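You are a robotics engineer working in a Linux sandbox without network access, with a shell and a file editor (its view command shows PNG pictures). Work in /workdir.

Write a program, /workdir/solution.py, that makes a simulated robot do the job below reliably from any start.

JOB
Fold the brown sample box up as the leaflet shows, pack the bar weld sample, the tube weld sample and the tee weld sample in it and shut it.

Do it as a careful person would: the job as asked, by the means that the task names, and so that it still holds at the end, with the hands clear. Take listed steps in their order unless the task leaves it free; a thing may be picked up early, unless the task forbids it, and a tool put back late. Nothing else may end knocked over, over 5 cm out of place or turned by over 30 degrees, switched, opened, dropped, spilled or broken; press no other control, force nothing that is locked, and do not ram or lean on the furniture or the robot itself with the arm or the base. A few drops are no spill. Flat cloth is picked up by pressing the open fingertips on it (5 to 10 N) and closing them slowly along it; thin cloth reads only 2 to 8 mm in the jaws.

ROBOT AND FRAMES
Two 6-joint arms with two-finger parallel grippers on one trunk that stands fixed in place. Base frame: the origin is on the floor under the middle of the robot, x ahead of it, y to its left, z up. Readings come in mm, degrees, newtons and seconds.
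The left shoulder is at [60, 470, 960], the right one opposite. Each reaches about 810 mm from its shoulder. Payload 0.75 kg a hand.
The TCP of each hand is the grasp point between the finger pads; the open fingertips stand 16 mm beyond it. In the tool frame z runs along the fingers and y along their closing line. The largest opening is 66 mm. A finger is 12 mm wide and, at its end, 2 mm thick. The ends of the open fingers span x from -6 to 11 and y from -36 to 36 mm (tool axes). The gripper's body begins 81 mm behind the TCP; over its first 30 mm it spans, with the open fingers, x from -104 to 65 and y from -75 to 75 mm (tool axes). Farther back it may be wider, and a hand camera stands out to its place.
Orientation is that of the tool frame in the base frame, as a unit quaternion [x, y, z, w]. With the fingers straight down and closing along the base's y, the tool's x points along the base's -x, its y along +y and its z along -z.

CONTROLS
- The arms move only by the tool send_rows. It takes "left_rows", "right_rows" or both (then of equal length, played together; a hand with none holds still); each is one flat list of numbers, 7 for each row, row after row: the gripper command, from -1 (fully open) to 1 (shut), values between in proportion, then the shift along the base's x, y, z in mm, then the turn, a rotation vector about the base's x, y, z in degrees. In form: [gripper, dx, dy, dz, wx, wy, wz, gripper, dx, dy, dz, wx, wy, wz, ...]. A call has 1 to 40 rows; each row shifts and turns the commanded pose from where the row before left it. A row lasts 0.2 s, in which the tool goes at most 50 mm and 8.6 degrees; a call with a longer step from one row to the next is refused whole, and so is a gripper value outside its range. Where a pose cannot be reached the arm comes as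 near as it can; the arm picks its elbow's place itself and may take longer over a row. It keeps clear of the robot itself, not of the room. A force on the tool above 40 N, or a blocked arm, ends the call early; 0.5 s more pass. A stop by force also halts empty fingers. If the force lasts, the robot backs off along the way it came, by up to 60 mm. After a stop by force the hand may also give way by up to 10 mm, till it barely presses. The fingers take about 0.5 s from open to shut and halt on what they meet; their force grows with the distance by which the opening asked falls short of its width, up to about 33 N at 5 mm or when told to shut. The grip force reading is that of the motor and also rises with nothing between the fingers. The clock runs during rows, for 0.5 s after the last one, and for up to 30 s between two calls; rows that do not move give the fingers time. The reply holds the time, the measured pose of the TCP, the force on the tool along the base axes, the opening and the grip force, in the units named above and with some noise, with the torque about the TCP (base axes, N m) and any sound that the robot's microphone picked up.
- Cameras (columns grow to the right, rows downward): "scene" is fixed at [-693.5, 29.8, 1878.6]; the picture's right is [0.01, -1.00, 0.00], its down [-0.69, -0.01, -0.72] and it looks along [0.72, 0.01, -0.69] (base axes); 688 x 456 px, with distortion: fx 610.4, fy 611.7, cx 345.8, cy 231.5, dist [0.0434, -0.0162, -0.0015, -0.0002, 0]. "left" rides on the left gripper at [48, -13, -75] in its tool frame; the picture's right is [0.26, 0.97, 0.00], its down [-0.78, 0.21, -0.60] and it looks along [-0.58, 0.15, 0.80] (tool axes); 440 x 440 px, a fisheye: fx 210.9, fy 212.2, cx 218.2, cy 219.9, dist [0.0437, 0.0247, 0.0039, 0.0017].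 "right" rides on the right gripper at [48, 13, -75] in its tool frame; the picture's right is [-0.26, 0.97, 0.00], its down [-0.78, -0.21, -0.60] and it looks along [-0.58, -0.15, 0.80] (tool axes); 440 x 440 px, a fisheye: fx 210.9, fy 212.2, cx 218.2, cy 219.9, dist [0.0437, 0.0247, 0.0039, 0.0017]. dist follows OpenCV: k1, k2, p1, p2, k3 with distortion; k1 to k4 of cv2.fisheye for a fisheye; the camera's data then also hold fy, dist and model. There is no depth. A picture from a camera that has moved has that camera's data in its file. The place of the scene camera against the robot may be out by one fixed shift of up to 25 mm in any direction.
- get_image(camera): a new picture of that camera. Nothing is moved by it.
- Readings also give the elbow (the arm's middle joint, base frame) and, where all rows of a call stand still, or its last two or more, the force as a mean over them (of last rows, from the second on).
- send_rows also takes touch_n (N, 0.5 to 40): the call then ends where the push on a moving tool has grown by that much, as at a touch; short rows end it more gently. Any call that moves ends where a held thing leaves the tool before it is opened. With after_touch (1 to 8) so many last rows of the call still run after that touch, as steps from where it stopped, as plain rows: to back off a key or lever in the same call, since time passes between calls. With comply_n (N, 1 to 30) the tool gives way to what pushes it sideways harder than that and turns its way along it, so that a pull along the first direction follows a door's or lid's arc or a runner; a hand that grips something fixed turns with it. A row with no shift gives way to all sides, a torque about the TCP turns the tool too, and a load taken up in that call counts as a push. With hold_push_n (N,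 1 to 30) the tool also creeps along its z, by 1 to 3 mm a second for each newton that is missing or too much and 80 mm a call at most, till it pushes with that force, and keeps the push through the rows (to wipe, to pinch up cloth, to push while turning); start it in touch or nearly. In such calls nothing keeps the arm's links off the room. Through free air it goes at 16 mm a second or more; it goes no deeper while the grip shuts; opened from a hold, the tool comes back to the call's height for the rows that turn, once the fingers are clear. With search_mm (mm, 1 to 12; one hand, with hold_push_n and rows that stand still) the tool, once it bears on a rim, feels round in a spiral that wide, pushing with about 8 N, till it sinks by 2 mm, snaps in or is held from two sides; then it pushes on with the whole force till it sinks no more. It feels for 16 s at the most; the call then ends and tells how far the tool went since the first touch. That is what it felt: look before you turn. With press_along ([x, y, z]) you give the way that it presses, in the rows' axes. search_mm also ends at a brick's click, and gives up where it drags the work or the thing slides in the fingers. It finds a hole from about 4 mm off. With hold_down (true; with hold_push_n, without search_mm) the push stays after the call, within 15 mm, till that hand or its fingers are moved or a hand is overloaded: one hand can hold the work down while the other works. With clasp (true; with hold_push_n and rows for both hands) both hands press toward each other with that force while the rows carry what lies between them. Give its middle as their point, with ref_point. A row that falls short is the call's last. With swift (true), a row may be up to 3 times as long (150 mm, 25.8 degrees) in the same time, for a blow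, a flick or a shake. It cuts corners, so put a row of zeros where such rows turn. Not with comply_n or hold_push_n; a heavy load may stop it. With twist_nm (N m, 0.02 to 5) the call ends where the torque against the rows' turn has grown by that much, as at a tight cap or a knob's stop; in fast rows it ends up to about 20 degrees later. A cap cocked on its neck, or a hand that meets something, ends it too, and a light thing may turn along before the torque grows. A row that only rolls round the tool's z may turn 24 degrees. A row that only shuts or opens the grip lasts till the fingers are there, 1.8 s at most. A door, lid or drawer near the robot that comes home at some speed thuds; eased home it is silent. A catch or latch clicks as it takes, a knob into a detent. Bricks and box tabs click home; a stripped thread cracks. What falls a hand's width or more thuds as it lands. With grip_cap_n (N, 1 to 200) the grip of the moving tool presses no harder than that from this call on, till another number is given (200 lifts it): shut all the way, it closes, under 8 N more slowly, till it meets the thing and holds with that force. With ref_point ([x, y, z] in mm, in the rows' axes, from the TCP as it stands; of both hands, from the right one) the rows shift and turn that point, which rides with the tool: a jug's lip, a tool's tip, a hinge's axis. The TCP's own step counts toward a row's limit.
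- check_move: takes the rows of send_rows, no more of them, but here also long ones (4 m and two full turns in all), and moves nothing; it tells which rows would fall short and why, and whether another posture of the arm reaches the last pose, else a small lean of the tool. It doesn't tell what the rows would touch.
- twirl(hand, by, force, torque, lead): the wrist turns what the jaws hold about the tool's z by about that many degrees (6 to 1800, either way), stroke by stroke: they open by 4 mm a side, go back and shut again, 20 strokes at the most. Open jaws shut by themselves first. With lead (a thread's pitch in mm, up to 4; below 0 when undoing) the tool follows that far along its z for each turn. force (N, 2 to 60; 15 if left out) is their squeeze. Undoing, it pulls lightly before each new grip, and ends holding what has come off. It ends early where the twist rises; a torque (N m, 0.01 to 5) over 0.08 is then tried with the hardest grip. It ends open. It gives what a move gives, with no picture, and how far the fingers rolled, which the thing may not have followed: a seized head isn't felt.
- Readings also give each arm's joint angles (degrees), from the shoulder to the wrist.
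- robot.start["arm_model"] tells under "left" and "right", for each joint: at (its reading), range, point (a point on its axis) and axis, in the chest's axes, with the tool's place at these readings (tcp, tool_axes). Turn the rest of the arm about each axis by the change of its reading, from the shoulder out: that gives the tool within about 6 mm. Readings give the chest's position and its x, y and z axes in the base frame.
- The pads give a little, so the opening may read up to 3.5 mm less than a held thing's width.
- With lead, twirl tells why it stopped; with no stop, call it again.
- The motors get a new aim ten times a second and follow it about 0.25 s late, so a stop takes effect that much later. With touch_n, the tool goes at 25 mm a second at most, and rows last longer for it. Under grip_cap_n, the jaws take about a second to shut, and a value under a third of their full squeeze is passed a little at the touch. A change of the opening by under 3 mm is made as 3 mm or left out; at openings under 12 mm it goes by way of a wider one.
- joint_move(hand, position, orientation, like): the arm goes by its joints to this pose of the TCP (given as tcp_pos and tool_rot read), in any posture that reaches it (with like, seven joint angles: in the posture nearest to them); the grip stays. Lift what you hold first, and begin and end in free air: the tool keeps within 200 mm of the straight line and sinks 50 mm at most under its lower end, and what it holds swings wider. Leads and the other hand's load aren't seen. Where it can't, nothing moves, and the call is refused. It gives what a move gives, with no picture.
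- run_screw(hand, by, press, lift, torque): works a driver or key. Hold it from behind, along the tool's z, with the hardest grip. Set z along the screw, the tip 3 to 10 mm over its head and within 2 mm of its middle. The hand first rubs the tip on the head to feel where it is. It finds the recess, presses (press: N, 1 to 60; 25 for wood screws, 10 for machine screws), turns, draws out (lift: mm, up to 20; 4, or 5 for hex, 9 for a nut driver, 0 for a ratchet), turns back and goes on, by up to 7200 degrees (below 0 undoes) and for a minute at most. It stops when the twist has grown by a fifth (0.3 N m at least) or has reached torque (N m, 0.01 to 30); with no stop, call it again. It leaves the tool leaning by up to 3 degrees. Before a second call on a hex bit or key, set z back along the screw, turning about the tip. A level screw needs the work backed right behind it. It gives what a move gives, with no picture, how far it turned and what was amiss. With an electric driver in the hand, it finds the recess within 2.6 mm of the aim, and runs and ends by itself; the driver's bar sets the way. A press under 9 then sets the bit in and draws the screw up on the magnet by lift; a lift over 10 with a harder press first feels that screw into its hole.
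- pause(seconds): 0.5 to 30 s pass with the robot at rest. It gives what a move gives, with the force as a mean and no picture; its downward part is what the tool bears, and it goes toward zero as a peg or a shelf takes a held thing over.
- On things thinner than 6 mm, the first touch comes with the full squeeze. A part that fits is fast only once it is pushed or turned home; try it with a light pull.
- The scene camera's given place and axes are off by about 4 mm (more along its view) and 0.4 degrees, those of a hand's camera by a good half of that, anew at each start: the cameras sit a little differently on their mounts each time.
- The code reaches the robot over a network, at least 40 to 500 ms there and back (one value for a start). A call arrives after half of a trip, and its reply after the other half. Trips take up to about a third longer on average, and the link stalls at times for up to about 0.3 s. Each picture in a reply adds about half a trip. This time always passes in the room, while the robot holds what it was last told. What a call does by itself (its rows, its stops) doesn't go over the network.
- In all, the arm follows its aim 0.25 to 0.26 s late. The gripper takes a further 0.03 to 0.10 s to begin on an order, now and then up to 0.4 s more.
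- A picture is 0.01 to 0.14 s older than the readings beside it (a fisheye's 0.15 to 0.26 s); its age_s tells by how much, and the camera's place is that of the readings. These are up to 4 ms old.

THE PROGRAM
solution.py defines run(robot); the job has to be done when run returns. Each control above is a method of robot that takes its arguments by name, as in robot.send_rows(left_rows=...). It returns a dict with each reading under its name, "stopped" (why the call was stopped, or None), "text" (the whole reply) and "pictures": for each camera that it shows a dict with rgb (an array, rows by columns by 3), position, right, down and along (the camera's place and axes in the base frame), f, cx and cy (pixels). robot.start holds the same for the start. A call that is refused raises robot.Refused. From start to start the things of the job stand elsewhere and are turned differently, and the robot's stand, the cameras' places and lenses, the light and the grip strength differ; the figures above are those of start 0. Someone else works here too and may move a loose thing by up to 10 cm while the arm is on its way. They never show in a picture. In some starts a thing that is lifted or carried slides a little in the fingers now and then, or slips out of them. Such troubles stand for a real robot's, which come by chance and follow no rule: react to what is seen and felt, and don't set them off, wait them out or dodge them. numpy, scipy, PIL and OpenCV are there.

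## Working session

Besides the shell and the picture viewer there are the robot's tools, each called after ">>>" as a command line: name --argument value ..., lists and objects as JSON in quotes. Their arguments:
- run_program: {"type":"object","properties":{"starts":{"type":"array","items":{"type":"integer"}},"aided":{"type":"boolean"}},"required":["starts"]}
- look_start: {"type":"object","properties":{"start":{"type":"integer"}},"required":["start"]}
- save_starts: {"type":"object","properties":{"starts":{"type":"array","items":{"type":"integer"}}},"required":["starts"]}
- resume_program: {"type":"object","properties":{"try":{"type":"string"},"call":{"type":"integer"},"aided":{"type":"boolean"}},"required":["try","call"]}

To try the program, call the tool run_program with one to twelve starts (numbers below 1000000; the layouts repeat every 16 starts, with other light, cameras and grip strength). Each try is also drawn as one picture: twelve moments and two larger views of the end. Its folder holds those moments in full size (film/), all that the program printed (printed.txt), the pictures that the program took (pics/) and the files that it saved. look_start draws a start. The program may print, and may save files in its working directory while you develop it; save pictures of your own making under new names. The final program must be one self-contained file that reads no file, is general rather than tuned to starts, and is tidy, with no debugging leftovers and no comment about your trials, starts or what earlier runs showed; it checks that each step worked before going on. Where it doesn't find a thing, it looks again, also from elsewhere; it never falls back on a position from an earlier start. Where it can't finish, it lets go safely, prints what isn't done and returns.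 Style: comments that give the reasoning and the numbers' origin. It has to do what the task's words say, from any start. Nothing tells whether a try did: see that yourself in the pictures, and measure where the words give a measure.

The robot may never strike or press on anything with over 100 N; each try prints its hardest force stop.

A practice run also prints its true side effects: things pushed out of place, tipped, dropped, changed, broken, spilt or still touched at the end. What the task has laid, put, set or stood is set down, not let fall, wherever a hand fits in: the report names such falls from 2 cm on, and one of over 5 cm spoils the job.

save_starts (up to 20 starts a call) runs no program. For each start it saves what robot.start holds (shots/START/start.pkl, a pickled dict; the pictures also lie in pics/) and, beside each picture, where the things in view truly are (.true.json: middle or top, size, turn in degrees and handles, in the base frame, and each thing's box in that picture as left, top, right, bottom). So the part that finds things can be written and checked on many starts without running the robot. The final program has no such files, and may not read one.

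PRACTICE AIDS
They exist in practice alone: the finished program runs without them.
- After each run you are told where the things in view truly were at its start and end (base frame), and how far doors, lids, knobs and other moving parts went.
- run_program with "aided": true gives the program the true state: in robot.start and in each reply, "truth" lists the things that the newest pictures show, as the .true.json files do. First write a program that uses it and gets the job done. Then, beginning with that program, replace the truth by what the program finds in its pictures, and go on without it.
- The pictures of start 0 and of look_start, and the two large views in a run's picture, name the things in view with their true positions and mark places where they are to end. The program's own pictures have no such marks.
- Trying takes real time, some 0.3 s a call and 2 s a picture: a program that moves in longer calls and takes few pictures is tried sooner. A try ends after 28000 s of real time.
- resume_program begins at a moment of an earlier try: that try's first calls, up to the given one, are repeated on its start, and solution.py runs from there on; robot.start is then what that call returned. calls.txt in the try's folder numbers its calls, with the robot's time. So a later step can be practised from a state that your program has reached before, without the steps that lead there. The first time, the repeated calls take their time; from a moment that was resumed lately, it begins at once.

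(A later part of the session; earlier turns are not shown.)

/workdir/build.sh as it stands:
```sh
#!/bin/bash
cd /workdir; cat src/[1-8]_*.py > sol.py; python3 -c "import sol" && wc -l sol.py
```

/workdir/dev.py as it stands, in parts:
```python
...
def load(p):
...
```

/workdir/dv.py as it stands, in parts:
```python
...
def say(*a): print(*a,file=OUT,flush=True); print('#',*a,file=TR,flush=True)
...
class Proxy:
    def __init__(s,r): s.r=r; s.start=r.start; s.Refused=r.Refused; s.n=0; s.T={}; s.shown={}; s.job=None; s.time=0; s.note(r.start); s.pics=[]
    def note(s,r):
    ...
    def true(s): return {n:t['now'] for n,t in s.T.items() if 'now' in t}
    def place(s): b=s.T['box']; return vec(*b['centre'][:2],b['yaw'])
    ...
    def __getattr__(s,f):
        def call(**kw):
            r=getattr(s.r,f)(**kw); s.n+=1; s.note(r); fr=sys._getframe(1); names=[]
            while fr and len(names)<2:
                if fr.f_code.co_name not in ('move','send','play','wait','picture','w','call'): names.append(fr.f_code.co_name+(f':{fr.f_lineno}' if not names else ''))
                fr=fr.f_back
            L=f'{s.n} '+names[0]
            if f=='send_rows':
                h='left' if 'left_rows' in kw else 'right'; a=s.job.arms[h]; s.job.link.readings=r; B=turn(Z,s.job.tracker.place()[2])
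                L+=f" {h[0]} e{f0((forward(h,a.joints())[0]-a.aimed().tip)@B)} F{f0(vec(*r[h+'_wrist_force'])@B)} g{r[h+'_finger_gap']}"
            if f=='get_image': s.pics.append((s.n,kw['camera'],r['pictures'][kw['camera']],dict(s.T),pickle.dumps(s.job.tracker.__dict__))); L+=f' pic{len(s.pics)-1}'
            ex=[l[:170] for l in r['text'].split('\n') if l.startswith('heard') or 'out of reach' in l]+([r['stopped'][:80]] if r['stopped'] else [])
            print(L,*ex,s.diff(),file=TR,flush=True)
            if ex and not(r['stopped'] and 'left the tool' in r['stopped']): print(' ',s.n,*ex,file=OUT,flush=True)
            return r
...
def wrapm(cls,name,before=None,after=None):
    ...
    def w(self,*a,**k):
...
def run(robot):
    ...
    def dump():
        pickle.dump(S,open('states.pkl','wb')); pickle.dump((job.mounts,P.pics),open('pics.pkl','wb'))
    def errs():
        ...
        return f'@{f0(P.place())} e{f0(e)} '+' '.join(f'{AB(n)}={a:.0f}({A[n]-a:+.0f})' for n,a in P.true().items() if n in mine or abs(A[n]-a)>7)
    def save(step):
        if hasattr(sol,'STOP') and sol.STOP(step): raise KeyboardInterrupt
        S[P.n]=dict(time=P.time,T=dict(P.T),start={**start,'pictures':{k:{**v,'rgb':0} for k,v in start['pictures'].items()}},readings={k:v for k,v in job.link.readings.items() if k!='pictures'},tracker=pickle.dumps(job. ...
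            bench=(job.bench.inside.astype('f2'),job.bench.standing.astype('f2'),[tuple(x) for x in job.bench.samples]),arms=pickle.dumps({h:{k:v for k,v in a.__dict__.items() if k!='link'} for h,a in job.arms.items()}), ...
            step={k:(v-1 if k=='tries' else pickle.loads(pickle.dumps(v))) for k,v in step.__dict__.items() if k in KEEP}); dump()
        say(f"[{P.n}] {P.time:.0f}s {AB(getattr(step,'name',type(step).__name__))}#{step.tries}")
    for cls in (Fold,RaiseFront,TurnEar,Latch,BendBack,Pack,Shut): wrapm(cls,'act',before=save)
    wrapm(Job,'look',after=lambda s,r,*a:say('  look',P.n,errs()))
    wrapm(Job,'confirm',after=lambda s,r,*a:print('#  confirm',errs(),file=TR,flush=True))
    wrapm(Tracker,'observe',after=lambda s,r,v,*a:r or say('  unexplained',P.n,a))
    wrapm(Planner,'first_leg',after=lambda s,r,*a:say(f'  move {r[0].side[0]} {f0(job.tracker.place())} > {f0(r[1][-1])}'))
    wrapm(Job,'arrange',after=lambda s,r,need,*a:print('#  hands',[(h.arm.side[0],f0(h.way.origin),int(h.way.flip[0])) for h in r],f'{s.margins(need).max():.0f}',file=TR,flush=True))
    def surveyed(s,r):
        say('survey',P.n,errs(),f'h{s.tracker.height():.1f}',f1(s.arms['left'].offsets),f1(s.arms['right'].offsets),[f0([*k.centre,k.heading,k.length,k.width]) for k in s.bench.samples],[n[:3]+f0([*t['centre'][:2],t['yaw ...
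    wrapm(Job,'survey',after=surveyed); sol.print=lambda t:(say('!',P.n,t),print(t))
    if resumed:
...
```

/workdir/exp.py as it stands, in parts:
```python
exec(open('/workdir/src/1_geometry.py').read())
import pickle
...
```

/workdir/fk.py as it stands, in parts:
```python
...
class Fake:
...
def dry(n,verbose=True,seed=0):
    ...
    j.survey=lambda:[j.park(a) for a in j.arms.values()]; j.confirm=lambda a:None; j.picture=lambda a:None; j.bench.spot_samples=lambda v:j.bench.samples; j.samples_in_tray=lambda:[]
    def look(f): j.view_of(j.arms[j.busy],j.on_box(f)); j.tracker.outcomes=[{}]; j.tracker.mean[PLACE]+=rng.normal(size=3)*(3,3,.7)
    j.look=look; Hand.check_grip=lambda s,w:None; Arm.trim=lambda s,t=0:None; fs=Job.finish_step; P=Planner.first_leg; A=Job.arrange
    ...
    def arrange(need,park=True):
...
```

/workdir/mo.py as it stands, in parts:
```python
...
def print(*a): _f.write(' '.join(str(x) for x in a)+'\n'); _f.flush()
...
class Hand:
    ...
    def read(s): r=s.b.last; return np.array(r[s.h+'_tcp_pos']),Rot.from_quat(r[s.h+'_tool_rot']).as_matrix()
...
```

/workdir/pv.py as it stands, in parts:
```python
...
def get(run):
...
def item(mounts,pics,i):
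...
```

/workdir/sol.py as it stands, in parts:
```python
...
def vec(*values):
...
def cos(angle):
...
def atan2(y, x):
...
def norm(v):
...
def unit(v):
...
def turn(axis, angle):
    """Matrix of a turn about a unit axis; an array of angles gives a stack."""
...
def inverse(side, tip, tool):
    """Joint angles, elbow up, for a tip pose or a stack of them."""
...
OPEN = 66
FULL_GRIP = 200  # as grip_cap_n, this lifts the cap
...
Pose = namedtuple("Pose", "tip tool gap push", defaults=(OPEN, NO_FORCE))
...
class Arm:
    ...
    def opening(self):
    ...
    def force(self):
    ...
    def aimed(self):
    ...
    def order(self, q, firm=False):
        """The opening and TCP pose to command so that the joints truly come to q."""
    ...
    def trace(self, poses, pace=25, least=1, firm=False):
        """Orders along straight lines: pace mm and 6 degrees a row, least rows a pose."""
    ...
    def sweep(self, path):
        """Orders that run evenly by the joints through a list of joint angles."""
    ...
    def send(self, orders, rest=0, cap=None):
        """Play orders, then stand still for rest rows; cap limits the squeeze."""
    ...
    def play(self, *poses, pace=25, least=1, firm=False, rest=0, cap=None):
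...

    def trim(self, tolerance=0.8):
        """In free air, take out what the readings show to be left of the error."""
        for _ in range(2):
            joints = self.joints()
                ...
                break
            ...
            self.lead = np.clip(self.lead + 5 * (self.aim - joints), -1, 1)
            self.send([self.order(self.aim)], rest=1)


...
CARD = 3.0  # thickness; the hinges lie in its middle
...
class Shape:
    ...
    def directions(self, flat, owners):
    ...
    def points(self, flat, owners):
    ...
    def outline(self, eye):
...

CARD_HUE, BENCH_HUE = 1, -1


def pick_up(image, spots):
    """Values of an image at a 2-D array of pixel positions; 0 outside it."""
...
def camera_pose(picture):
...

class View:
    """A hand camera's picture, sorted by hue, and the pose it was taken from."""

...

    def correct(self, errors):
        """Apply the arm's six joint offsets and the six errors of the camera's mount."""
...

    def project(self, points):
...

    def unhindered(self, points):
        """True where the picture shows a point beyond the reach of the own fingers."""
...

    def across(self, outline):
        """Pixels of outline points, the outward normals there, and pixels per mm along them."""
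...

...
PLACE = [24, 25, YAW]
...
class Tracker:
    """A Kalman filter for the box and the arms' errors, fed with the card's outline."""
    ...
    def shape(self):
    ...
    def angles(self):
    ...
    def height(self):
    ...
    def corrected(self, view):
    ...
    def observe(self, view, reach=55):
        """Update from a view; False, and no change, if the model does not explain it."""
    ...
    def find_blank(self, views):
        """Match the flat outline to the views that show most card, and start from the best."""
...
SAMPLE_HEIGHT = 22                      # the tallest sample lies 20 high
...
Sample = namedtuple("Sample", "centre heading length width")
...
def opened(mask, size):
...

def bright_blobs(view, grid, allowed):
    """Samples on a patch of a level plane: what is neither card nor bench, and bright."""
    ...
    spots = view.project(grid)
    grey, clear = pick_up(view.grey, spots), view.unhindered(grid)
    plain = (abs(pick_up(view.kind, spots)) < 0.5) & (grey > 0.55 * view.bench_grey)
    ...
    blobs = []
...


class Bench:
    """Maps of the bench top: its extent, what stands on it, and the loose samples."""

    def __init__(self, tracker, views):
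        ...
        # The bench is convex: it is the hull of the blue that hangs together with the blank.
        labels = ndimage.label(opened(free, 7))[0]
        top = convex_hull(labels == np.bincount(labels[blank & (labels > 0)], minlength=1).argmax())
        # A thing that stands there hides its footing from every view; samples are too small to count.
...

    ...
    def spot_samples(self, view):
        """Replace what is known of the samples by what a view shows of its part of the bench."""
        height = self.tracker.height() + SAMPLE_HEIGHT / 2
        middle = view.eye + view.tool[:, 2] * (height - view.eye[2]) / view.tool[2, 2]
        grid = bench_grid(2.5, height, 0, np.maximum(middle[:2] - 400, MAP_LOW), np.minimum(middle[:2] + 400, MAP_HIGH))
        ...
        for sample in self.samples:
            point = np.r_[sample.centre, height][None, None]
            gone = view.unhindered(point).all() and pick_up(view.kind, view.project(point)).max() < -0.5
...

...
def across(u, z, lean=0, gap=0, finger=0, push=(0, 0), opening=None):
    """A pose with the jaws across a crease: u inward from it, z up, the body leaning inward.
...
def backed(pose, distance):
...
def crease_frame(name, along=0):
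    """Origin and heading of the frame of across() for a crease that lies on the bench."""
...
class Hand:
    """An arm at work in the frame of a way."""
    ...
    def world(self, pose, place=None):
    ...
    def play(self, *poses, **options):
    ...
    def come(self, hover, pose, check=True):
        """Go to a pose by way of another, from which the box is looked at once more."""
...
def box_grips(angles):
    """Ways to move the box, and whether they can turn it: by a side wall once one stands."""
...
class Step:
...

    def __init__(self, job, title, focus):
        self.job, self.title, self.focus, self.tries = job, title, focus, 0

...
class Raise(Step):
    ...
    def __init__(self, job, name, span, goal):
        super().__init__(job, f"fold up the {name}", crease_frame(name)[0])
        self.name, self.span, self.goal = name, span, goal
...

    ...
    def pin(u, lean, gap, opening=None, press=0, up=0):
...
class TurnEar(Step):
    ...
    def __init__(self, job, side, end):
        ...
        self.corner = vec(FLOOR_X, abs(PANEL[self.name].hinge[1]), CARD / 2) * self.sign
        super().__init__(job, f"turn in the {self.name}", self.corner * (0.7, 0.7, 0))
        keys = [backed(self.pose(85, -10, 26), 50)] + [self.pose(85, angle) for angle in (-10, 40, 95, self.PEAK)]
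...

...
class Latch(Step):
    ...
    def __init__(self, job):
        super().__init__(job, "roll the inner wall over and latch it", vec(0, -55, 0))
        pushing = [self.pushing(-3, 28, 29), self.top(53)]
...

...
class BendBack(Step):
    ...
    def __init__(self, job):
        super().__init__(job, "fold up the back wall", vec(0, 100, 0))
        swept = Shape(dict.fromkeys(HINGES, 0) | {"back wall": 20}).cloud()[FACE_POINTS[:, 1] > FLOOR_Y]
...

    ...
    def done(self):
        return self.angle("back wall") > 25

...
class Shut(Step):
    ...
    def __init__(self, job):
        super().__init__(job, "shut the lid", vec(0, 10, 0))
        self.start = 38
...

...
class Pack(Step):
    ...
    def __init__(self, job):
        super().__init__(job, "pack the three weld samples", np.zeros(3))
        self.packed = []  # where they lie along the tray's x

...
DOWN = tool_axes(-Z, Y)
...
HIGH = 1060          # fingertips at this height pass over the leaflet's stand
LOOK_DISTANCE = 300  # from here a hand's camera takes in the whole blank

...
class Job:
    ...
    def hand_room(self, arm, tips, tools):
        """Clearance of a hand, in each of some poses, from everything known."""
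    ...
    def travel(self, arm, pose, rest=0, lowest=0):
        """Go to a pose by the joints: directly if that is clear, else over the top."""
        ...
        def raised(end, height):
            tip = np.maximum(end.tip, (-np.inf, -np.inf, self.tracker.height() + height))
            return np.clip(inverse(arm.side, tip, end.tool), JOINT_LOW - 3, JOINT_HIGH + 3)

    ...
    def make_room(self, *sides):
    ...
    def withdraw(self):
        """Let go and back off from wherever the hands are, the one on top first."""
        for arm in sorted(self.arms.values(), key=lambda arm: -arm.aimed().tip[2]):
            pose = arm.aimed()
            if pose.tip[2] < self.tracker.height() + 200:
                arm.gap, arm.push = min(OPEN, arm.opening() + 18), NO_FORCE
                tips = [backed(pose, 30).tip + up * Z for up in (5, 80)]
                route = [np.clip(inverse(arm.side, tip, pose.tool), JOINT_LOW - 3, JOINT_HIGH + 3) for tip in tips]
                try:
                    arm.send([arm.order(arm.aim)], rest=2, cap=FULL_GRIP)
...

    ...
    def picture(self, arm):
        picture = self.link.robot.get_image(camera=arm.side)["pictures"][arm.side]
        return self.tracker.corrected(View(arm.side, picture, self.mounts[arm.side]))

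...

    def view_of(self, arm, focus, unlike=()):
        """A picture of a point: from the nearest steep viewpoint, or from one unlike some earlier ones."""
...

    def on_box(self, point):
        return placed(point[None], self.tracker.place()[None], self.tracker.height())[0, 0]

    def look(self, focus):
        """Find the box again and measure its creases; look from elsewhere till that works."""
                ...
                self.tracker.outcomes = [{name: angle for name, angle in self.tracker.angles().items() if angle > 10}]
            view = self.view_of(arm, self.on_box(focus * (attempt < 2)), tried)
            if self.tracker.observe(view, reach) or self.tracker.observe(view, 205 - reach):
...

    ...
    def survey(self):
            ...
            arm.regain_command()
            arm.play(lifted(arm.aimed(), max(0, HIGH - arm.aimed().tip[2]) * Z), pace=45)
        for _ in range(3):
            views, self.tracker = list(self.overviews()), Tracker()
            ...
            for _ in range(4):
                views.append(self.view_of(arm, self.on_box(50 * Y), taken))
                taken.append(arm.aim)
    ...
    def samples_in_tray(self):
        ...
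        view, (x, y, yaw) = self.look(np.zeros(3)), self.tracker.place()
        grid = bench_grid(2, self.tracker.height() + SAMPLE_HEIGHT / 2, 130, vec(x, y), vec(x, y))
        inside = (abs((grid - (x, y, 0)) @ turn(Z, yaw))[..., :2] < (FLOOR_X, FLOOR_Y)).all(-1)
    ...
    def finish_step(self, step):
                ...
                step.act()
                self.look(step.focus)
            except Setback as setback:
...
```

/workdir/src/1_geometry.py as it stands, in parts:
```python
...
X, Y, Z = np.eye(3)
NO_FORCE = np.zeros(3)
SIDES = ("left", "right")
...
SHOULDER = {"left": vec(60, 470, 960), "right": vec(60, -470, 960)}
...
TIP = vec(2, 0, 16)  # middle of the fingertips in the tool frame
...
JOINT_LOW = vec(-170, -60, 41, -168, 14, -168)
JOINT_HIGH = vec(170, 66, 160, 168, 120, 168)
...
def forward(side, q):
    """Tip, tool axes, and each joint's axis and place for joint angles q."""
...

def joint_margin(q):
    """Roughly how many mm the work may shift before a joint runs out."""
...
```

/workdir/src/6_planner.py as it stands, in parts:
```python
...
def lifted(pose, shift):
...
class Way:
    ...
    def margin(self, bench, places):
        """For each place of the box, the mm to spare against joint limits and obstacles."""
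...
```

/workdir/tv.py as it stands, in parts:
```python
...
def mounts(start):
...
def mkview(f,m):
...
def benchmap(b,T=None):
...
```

View /workdir/v/a.png

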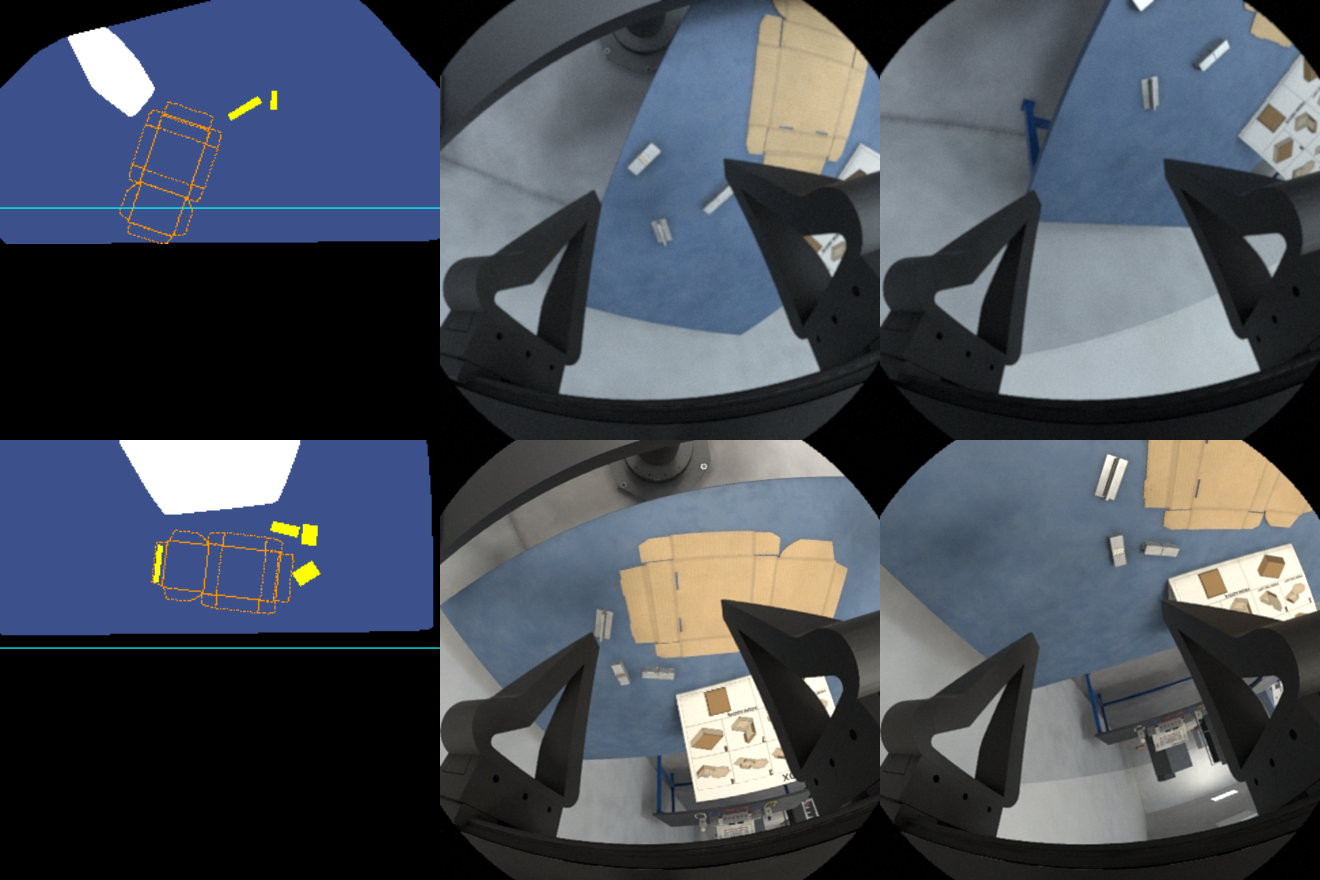

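```bash
cd /workdir && cat > hue.py <<'E'
from pv import *
def sets():
    for r in ('049_start4','049_start2'):
        m,pics=get(r); _,t,T=item(m,pics,14); yield r,t,[item(m,pics,i)[0] for i in range(14)],T
    for s in (3,5,7,10,13):
        d=f'runs/017_start{s}'; start,L,P=pickle.load(open(d+'/log.pkl','rb')); m=mounts(start); T=P[-1][4]
        views=[mkview(f,m) for f in sorted(glob.glob(d+'/pics/*t.png'))]
        f=f'maps/t017_{s}.pkl'; t=Tracker()
        try: t.__dict__.update(pickle.load(open(f,'rb')))
        except FileNotFoundError:
            v0=t.find_blank(views); [t.observe(v,30) for v in views if v is not v0]; pickle.dump(t.__dict__,open(f,'wb'))
        yield s,t,views,T
if __name__=='__main__':
  for r,t,views,T in sets():
    for side in SIDES:
        rows=[]
        for v in views:
            if v.side!=side: continue
            t.corrected(v); im=cv2.GaussianBlur(v.rgb.astype('f4'),(0,0),.7); H=np.log((im[...,0]+8)/(im[...,2]+8)); G=im.mean(2)
            sh=t.shape(); P=sh.points(EDGE_POINTS,EDGE_OWNERS); N=sh.directions(EDGE_NORMALS,EDGE_OWNERS); o=sh.outline(vec(400,0,1e5))
            def med(p,I):
                p=p[v.unhindered(p)]
                return np.median(pick_up(I,v.project(p)[None])) if len(p)>3 else np.nan
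            S=[np.array([k['centre']+turn(Z,k['yaw'])@vec(x,y,5) for x in range(-25,26,5) for y in (-5,0,5)]) for n,k in T.items() if 'weld' in n]
            b=o.points+o.away*15; c=o.points-o.away*15; hb=med(b,H); gb=med(b,G); br=H[G>50]
            rows.append([hb,med(c,H)-hb,*[med(s,H)-hb for s in S],np.percentile(br,10)-hb,np.percentile(br,97)-hb,gb/100,med(c,G)/gb,*[med(s,G)/gb for s in S]])
        import warnings; warnings.simplefilter('ignore'); rows=np.array(rows)
        print(r,side[0],' '.join(f'{a:.2f}~{b:.2f}' for a,b in zip(np.nanmin(rows,0),np.nanmax(rows,0))))
E
python3 hue.py
```

```text
049_start4 l 0.42~0.43 0.00~0.01 -0.37~-0.37 -0.42~-0.38 -0.46~-0.45 -0.77~-0.71 0.02~0.04 1.27~1.61 1.01~1.10 1.22~1.22 0.84~1.08 0.85~0.89
049_start4 r -0.42~0.29 0.00~0.68 -0.37~0.13 0.27~0.27 0.35~0.35 -0.77~-0.05 0.01~0.37 1.25~1.72 1.01~1.30 1.06~1.63 0.99~0.99 0.71~0.71
049_start2 l 0.44~0.45 0.00~0.01 -0.45~-0.41 -0.41~-0.40 -0.51~-0.50 -0.77~-0.74 0.01~0.03 1.59~1.81 1.01~1.12 0.84~0.95 0.96~1.03 0.77~0.82
049_start2 r 0.46~0.46 0.00~0.01 -0.38~-0.38 -0.37~-0.37 -0.38~-0.38 -0.78~-0.69 0.01~0.02 1.68~1.87 1.01~1.04 1.06~1.06 1.08~1.08 0.80~1.17
3 l 0.26~0.35 0.00~0.08 -0.38~-0.38 nan~nan nan~nan -0.78~-0.56 0.02~0.17 0.72~1.49 0.99~1.31 1.27~1.27 nan~nan nan~nan
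3 r 0.37~0.38 0.00~0.01 -0.40~-0.40 -0.39~-0.37 nan~nan -0.79~-0.73 0.02~0.03 1.13~1.40 1.01~1.24 1.09~1.10 1.20~1.33 nan~nan
5 l 0.33~0.35 0.00~0.01 -0.36~-0.35 -0.37~-0.35 nan~nan -0.76~-0.72 0.03~0.06 1.18~1.72 1.00~1.19 1.07~1.18 1.07~1.25 nan~nan
5 r 0.39~0.40 0.00~0.01 -0.37~-0.37 -0.39~-0.37 nan~nan -0.78~-0.71 0.01~0.06 1.13~1.39 1.01~1.15 1.08~1.09 1.06~1.17 nan~nan
7 l 0.45~0.47 0.00~0.01 -0.39~-0.38 -0.42~-0.38 -0.37~-0.37 -0.77~-0.72 0.02~0.04 1.50~1.78 1.01~1.16 1.01~1.07 0.92~1.09 0.54~0.54
7 r 0.45~0.46 0.00~0.01 -0.40~-0.35 -0.39~-0.38 -0.35~-0.35 -0.78~-0.71 0.01~0.03 1.46~1.71 1.02~1.05 0.78~1.54 0.88~1.52 0.75~0.75
10 l 0.42~0.44 0.00~0.01 -0.41~-0.38 -0.41~-0.38 -0.38~-0.38 -0.78~-0.72 0.02~0.07 1.23~1.50 1.02~1.09 1.01~1.06 1.00~1.08 0.82~0.82
10 r 0.44~0.45 0.00~0.01 -0.39~-0.39 -0.39~-0.39 -0.44~-0.42 -0.79~-0.74 0.02~0.02 1.11~1.33 1.00~1.03 1.02~1.05 0.81~0.97 0.53~0.55
13 l 0.35~0.37 0.00~0.01 -0.36~-0.36 -0.37~-0.36 -0.35~-0.35 -0.77~-0.71 0.02~0.04 1.49~1.90 1.01~1.11 1.00~1.18 0.99~1.19 0.88~0.88
13 r 0.32~0.34 0.00~0.01 -0.35~-0.34 -0.35~-0.35 -0.36~-0.36 -0.78~-0.72 0.01~0.03 1.22~1.76 1.01~1.09 1.60~1.74 1.61~1.74 1.51~1.51
```

```bash
cd /workdir && python3 - <<'E'
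import re
def sub(f,a,b):
    s=open(f).read(); assert s.count(a)==1,(f,a[:60],s.count(a)); open(f,'w').write(s.replace(a,b))
def between(f,a,b,new):
    s=open(f).read(); i=s.index(a); j=s.index(b,i); open(f,'w').write(s[:i]+new+s[j:])
open('ed.py','w').write('''def sub(f,a,b):
    s=open(f).read(); assert s.count(a)==1,(f,a[:60],s.count(a)); open(f,'w').write(s.replace(a,b))
def between(f,a,b,new):
    s=open(f).read(); i=s.index(a); j=s.index(b,i); open(f,'w').write(s[:i]+new+s[j:])
A,V,B,P,S,J=('/workdir/src/'+n+'.py' for n in '2_arm 4_vision 5_bench 6_planner 7_steps 8_job'.split())
''')
from ed import *
sub(V,'CARD_HUE, BENCH_HUE = 1, -1\n','HUE_STEP = 0.37  # in log(red / blue) the card lies this far above grey, and the bench below\n')
between(V,'class View:','    def correct(','''def in_sight(points, tip, tool, mount, gap):
    """True where a hand's camera sees points past or between its own fingers."""
    eye, axes = mount
    sight = unit((points - tip[..., None, :]) @ tool - eye)
    past = sight @ unit(vec(-eye[2], 0, eye[0])) > 0.08
    # A line of sight has left the fingers at their tips, or 30 mm behind their middle.
    length = 1 / np.maximum(np.maximum(-sight[..., 0] / (eye[0] + 30), -sight[..., 2] / eye[2]), 1e-6)
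    between = abs(eye[1] + sight[..., 1] * length) < gap / 2 - 3
    return (past | between) & (sight @ axes[:, 2] > cos(55)) & (sight[..., 2] > cos(68))


class View:
    """A hand camera's picture, sorted by hue, and the pose it was taken from."""

    def __init__(self, side, picture, mount, gap=OPEN):
        self.side, self.mount, self.gap, self.dist = side, mount, gap, picture["dist"]
        self.focal, self.centre = vec(picture["f"], picture["fy"]), vec(picture["cx"], picture["cy"])
        eye, axes = camera_pose(picture)
        tool = axes @ mount[1].T
        self.joints = inverse(side, eye - tool @ mount[0], tool)
        self.correct(np.zeros(12))

        image = cv2.GaussianBlur(picture["rgb"].astype(np.float32), (0, 0), 0.7)
        self.grey, self.warmth = image.mean(2), image[..., 0] - image[..., 2]
        hue = np.log((image[..., 0] + 8) / (image[..., 2] + 8))
        for _ in range(3):  # take out the camera's colour cast
            off = (hue - HUE_STEP * np.sign(hue))[self.grey > 50]
            hue -= np.median(np.append(off[abs(off) < 0.15], 0))
        # kind is 1 on card, -1 on the blue bench, and 0 on what is grey or too dark to tell.
        self.kind = np.sign(hue) * (abs(hue) > HUE_STEP / 2) * (self.grey > 28)
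        self.bench_grey = np.median(np.append(self.grey[self.kind < 0], 110))

''')
between(V,'    def unhindered(','    def across(','''    def shows(self, points):
        return in_sight(points, self.tip, self.tool, self.mount, self.gap)

''')
between(B,'def bright_blobs(','class Bench:','''def grey_blobs(view, grid, allowed):
    """The samples that stand on a patch of a level plane: what is neither card nor bench."""
    cell = grid[1, 0, 0] - grid[0, 0, 0]
    # Card and bench blend to grey in a thin line; the hands and their shadows are dark.
    plain = opened((view.kind == 0) & (view.grey > 0.35 * view.bench_grey), 3).astype(np.float32)
    # Only over its footprint does a sample block the sight both low down and higher up.
    layers = np.stack([grid + 2 * Z, grid + 14 * Z]).astype(np.float32)
    spots = view.project(layers)
    clear = view.shows(layers).all(0) & (view.eye[2] - grid[..., 2] > cos(58) * norm(view.eye - grid))
    solid = (pick_up(plain, spots[0]) > 0.5) & (pick_up(plain, spots[1]) > 0.5) & clear & allowed
    labels, _ = ndimage.label(opened(cv2.morphologyEx(solid.astype(np.uint8), cv2.MORPH_CLOSE, np.ones((4, 4))), 5))
    cut_off, grey = set(labels[ndimage.maximum_filter(~clear, 5)]), pick_up(view.grey, spots[1])
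    blobs = []
    for label, window in enumerate(ndimage.find_objects(labels), 1):
        mine = labels[window] == label
        if label not in cut_off and np.percentile(grey[window][mine], 70) > 0.8 * view.bench_grey:
            points = grid[window][mine][:, :2].astype(float)
            spread, axes = np.linalg.eigh(np.cov(points.T))
            width, length = np.sqrt(12 * spread)  # as of an evenly filled rectangle
            if 700 < mine.sum() * cell ** 2 < 7000 and length < 150:
                blobs.append(Sample(points.mean(0), atan2(axes[1, 1], axes[0, 1]), length, width))
    return blobs


''')
s=open(B).read().replace('view.unhindered','view.shows').replace('bright_blobs','grey_blobs').replace("height = self.tracker.height() + SAMPLE_HEIGHT / 2\n","height = self.tracker.height()\n").replace("point = np.r_[sample.centre, height][None, None]","point = np.r_[sample.centre, height + 5][None, None]"); open(B,'w').write(s)
s=open(J).read().replace('bright_blobs','grey_blobs').replace("self.tracker.height() + SAMPLE_HEIGHT / 2, 130","self.tracker.height() + CARD, 130").replace("View(arm.side, picture, self.mounts[arm.side])","View(arm.side, picture, self.mounts[arm.side], arm.opening())"); open(J,'w').write(s)
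E
./build.sh && cat > sb.py <<'E'
from hue import *
def check(r,t,views,T,tiles,each=True):
    b=Bench(t,views); W={n[:3]:x for n,x in T.items() if 'weld' in n}
    def fmt(k):
        n,x=min(W.items(),key=lambda a:norm(k.centre-a[1]['centre'][:2])); d=norm(k.centre-x['centre'][:2])
        return f"{n}:{d:.0f}/{(k.heading-x['yaw']+90)%180-90:.0f}/{k.length:.0f}x{k.width:.0f}" if d<40 else f'FALSE{k.centre.round()}{k.length:.0f}x{k.width:.0f}'
    print(r,'final',*map(fmt,b.samples)); tiles.append(benchmap(b))
    if each: print('   ',' | '.join(' '.join(map(fmt,b.spot_samples(v))) for v in views))
    return b
if __name__=='__main__':
    tiles=[]
    for r,t,views,T in sets(): b=check(r,t,views,T,tiles); pickle.dump((b.inside,b.standing),open(f"maps/{str(r).split('start')[-1]}.pkl",'wb'))
    save(tiles,4)
E
python3 sb.py
```

```text
1983 sol.py
049_start4 final tub:7/0/85x23 tee:9/2/66x33 bar:14/-1/69x26 FALSE[ 662. -505.]79x19
     | tub:7/0/85x23 |  | bar:9/-1/71x28 tee:8/2/65x35 | tee:9/2/66x33 | bar:14/-1/69x26 FALSE[ 662. -505.]79x19 |  |  |  |  |  |  |  | 
049_start2 final tee:2/1/69x35 bar:7/1/69x27 tub:8/1/84x24
     |  |  | tub:9/3/78x26 | tee:2/1/69x35 bar:7/1/69x27 tub:8/1/84x24 |  |  |  |  |  |  |  |  | 
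3 final tub:6/-0/86x23 bar:4/1/68x24
     |  |  |  |  |  |  |  |  |  |  |  |  |  |  |  |  | tub:6/-0/86x23 bar:4/1/68x24 |  | 
5 final tub:2/-0/83x22 bar:1/1/70x27 tee:5/1/65x36
     | tub:3/-1/81x22 bar:1/1/70x27 tee:6/0/65x35 |  |  |  |  |  | tub:5/0/84x34 |  |  |  | tub:2/-1/83x28 bar:2/2/72x29 |  |  |  |  |  |  |  | tub:2/-0/83x22 bar:1/1/70x27 tee:5/1/65x36
7 final tub:11/2/81x27 bar:15/2/71x30 tee:14/-0/69x34
     | tub:11/0/82x25 bar:14/2/70x28 tee:14/1/68x33 |  |  |  |  |  |  |  |  | bar:12/1/69x27 |  |  |  |  |  |  |  | bar:13/1/72x29 tee:16/-0/68x34 | tub:11/2/81x27 bar:15/2/71x30 tee:14/-0/69x34
10 final tub:2/-1/82x20 tee:5/-0/63x25 bar:5/1/68x27
     |  |  |  |  |  |  |  | tee:10/-1/56x33 | bar:0/1/65x25 |  | tub:2/-1/82x20 |  |  | bar:6/1/67x26 tee:5/-0/63x25 |  |  | bar:5/1/68x27 |  | 
13 final tee:5/-5/65x29 bar:3/0/72x29 tub:4/-2/85x23
     | bar:3/-0/71x27 |  |  |  | tub:2/-1/87x24 |  |  |  |  |  | bar:0/-2/69x27 tub:2/-0/83x23 |  |  |  | FALSE[251. -11.]50x14 | tee:5/-5/65x29 |  |  | bar:3/0/72x29 tub:4/-2/85x23
```

View /workdir/v/a.png

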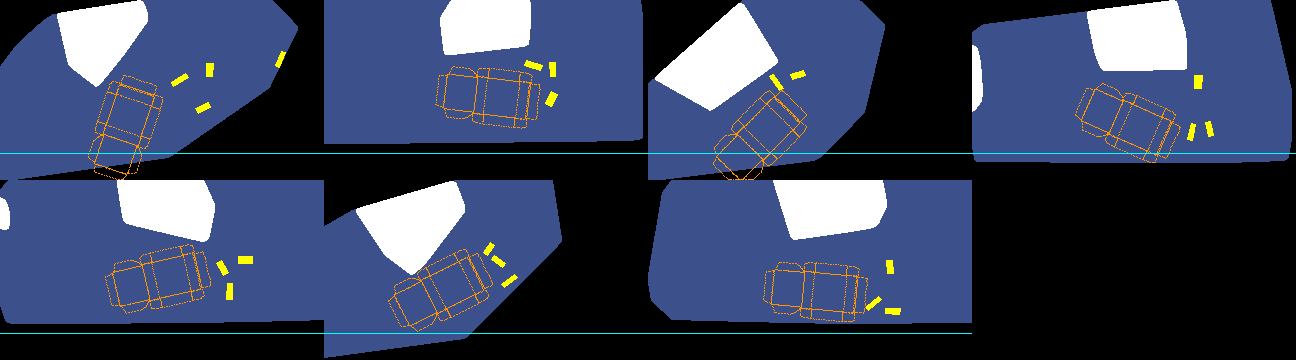

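```bash
cd /workdir && python3 - <<'E'
from ed import *
sub(B,"        labels = ndimage.label(opened(free, 7))[0]\n","        # Its blue legs, which show beyond its edge, are too thin to count.\n        labels = ndimage.label(opened(free, 15))[0]\n")
between(A,'    def trim(','\0' if 0 else '            self.send([self.order(self.aim)], rest=1)','''    def trim(self, tolerance=1.5):
        """In free air, take out what the readings show to be left of the error."""
        for _ in range(2):
            joints = self.joints()
            if norm(forward(self.side, joints)[0] - self.aimed().tip) < tolerance:
                break
            # A joint that fell short is told to go further; one that overshot only has to turn back.
            error = self.aim - joints
            self.bias = self.bias + 0.8 * error * (error * self.lead > 0)
            self.lead = np.clip(self.lead + 8 * error, -1, 1)
''')
between(J,'    def view_of(','    def on_box(','''    def view_of(self, arm, unlike=()):
        """A picture that takes in most of the box from above, unlike those from some joint angles."""
        cloud = self.tracker.shape().cloud()
        focus = cloud.mean(0)
        out = unit((focus - SHOULDER[arm.side]) * (1, 1, 0))
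        tilt, bearing, spin, ahead = np.array([
            (*slant, spin, ahead) for spin in range(0, 360, 30) for ahead in (0, 60)
            for slant in ((0, 0), (15, 0), (30, 0), (25, 70), (25, -70), (45, 0), (45, 35), (45, -35))], float).T
        tools = turn(Z, bearing) @ turn(np.cross(out, Z), tilt) @ DOWN @ turn(Z, spin)
        tips = focus - tools @ (LOOK_DISTANCE * Z + self.mounts[arm.side][0]) + tools[..., 0] * ahead[:, None]
        q = inverse(arm.side, tips, tools)
        merit = 600 * in_sight(cloud, tips, tools, self.mounts[arm.side], OPEN).mean(1)
        if len(unlike):
            merit += norm((q[:, None] - np.array(unlike)) * (3, 3, 2, 1.5, 2, 0.7)).min(1) - tilt
        else:
            merit -= abs(q - arm.aim).max(1) / 2 + 4 * tilt
        merit += 50 * np.minimum(0, np.minimum(joint_margin(q) - 5, self.hand_room(arm, tips, tools) - 25))
        self.travel(arm, Pose(tips[merit.argmax()], tools[merit.argmax()]), rest=2)
        return self.picture(arm)

''')
between(J,'    def on_box(','    def look(','')
s=open(J).read()
s=s.replace("def look(self, focus):","def look(self):").replace("self.view_of(arm, self.on_box(focus * (attempt < 2)), tried)","self.view_of(arm, tried)").replace("self.view_of(arm, self.on_box(50 * Y), taken)","self.view_of(arm, taken)")
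for a in ("50 * Y","np.zeros(3)","30 * Y","step.focus"): s=s.replace(f"self.look({a})","self.look()")
s=s.replace("""            arm.play(lifted(arm.aimed(), max(0, HIGH - arm.aimed().tip[2]) * Z), pace=45)
""","""            pose = arm.aimed()
            arm.send(arm.sweep([nearest_joints(arm.side, np.maximum(pose.tip, (-np.inf, -np.inf, HIGH)), pose.tool)]))
""")
s=s.replace("return np.clip(inverse(arm.side, tip, end.tool), JOINT_LOW - 3, JOINT_HIGH + 3)","return nearest_joints(arm.side, tip, end.tool)")
s=s.replace("""                tips = [backed(pose, 30).tip + up * Z for up in (5, 80)]
                route = [np.clip(inverse(arm.side, tip, pose.tool), JOINT_LOW - 3, JOINT_HIGH + 3) for tip in tips]
""","""                route = [nearest_joints(arm.side, backed(pose, 30).tip + up * Z, pose.tool) for up in (5, 80)]
""")
s=s.replace("LOOK_DISTANCE = 300","LOOK_DISTANCE = 320")
open(J,'w').write(s)
sub('src/1_geometry.py','def joint_margin(q):','''def nearest_joints(side, tip, tool):
    return np.clip(inverse(side, tip, tool), JOINT_LOW - 3, JOINT_HIGH + 3)


def joint_margin(q):''')
s=open(S).read()
for a,b in (("def __init__(self, job, title, focus):\n        self.job, self.title, self.focus, self.tries = job, title, focus, 0","def __init__(self, job, title):\n        self.job, self.title, self.tries = job, title, 0"),
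 ('{name}", crease_frame(name)[0])','{name}")'),('{self.name}", self.corner * (0.7, 0.7, 0))','{self.name}")'),('latch it", vec(0, -55, 0))','latch it")'),('back wall", vec(0, 100, 0))','back wall")'),('the lid", vec(0, 10, 0))','the lid")'),('samples", np.zeros(3))','samples")')):
    assert s.count(a)==1,a; s=s.replace(a,b)
open(S,'w').write(s)
sub('fk.py',"def look(f): j.view_of(j.arms[j.busy],j.on_box(f));","def look(): j.view_of(j.arms[j.busy]);")
sub('dv.py',"            if f=='get_image':","                s.servo.append((h,a.aim.copy(),inverse(h,a.told[0]+a.told[1]@TIP,a.told[1])+a.offsets,a.joints(),a.push.copy(),a.lead.copy(),a.bias.copy(),names[0],vec(*r[h+'_wrist_force'])))\n            if f=='get_image':")
sub('dv.py',"s.note(r.start); s.pics=[]","s.note(r.start); s.pics=[]; s.servo=[]")
sub('dv.py',"pickle.dump(S,open('states.pkl','wb'));","pickle.dump(S,open('states.pkl','wb')); pickle.dump(P.servo,open('servo.pkl','wb'));")
sub('dv.py',"    wrapm(Job,'look',","    wrapm(Arm,'order',after=lambda s,r,*a:setattr(s,'told',r[1:]))\n    wrapm(Job,'look',")
E
./build.sh; cat > tweak.py <<'E'
def experiment(st):
    import itertools
    def trial(st,level,press,squeeze,floor):
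        hand,=job.arrange(st.pinching); arm=hand.arm; pin=st.pin; span=st.span; wide=span+14; p0=P.place()
        hand.come(pin(7,level,wide,up=30),pin(7,level,wide,up=4),check=False); arm.bias=np.zeros(6)
        hand.play(pin(7,level,wide,press=press),least=3); F0=arm.force()
        f=floor and span+floor
        o=arm.trace([hand.world(pin(4,level,span+4,0,press))],least=4); o=[(f,*x[1:]) for x in o]; arm.gap=f; arm.send(o,cap=squeeze); g1=arm.opening()
        hand.play(*(pin(2,l,g1+2,f,press) for l in np.linspace(level,9,3)[1:])); g2=arm.opening(); a=P.true()[st.name]; F1=arm.force()
        if g2>20: hand.play(pin(2,9,g2+8,press=6),least=2,cap=FULL_GRIP)
        hand.play(pin(2,9,g2+8,up=15),cap=FULL_GRIP)
        d=P.place()-p0; job.tracker.mean[PLACE]+=d
        return f'{g1:.0f}/{g2:.0f}/{a:.0f}/F{F0:.0f},{F1:.0f}/d{norm(d[:2]):.0f}'
    for press,squeeze,floor in ((18,14,0),(18,8,0),(12,8,0),(14,14,-1),(18,14,-1),(10,10,-1),(14,14,-3)):
        out=[]
        for level in (-5.5,-3.5,-1.5):
            try: out.append(trial(st,level,press,squeeze,floor))
            except Setback as e: out.append(str(e)[:40]); job.withdraw(); job.look()
        say(press,squeeze,floor,*out); job.travel(job.arms[job.busy],lifted(job.arms[job.busy].aimed(),60*Z)); 
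        if floor==-1 and press==14: job.look()
    job.look()
    for press,pace in ((5,25),(9,25),(15,25),(9,8)):
        out=[]
        for sgn in (1,-1):
            grips=box_grips(job.tracker.angles())[0]; here=job.tracker.place(); g=max(grips[:8],key=lambda w:w.margin(job.bench,here[None])[0]); job.make_room(g.side); hand=Hand(job,g)
            pose=g.keys[0]; way=turn(Z,here[2])@Y*sgn*30; p0=P.place()
            hand.come(lifted(pose,30*Z),lifted(pose,4*Z),check=False); hand.play(pose._replace(push=-press*Z),least=3); w=hand.world(pose)
            hand.arm.play(w._replace(tip=w.tip+way,push=press*(0.35*unit(way)-Z)),pace=pace,rest=1); hand.arm.play(lifted(w,way+3*Z),least=2); hand.arm.play(lifted(w,way+30*Z))
            d=P.place()-p0; job.tracker.mean[PLACE]+=d; out.append(f'{d[:2]@way[:2]/30:.0f},{d[2]:.0f}')
        say('drag',press,pace,*out)
    raise KeyboardInterrupt
job.finish_step=experiment
E
python3 sb.py | grep final; python3 fk.py 2 4
```

```text
1991 sol.py
049_start4 final tub:7/0/85x23 tee:9/2/66x33 bar:14/-1/69x26
049_start2 final tee:2/1/69x35 bar:7/1/69x27 tub:8/1/84x24
3 final tub:6/-0/86x23 bar:4/1/68x24
5 final tub:2/-0/83x22 bar:1/1/70x27 tee:5/1/65x36
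7 final tub:11/2/81x27 bar:15/2/71x30 tee:14/-0/69x34
10 final tub:2/-1/82x20 tee:5/-0/63x25 bar:5/1/68x27
13 final tee:5/-5/65x29 bar:3/0/72x29 tub:4/-2/85x23
2 849s 340c cpu19 |ls >l(468,186,-8) l34 l2 |rs >l(413,277,30) l64 l26 |lbe lr3 |rbe lr5 |lfe >l(420,169,-1) lr35 |rfe >l(330,258,-2) lr38 |iw l45 l19 |fw l42 l43 |L rl19 |lw >l(400,264,-21) l41 l17 |rw l24 >l(423,183,19) l35 |f l38 l39 |B l3 |P >l(389,110,-9) r31 r18 >l(428,56,-32) r37 |S lr2 !The box is folded, packed and shut.
4 832s 330c cpu12 |ls l81 l51 |rs l32 >l(370,236,86) l40 |lbe >l(404,98,-5) lr33 |rbe lr33 |lfe lr22 |rfe >l(335,248,-5) lr33 |iw l49 l17 |fw l47 l47 |L rl8 |lw >l(366,444,-24) l65 l23 |rw l15 >l(321,401,-1) l32 |f l42 l47 |B >l(331,492,-22) l32 |P l75 l73 >l(344,103,-13) r33 |S lr30 !The box is folded, packed and shut.
```

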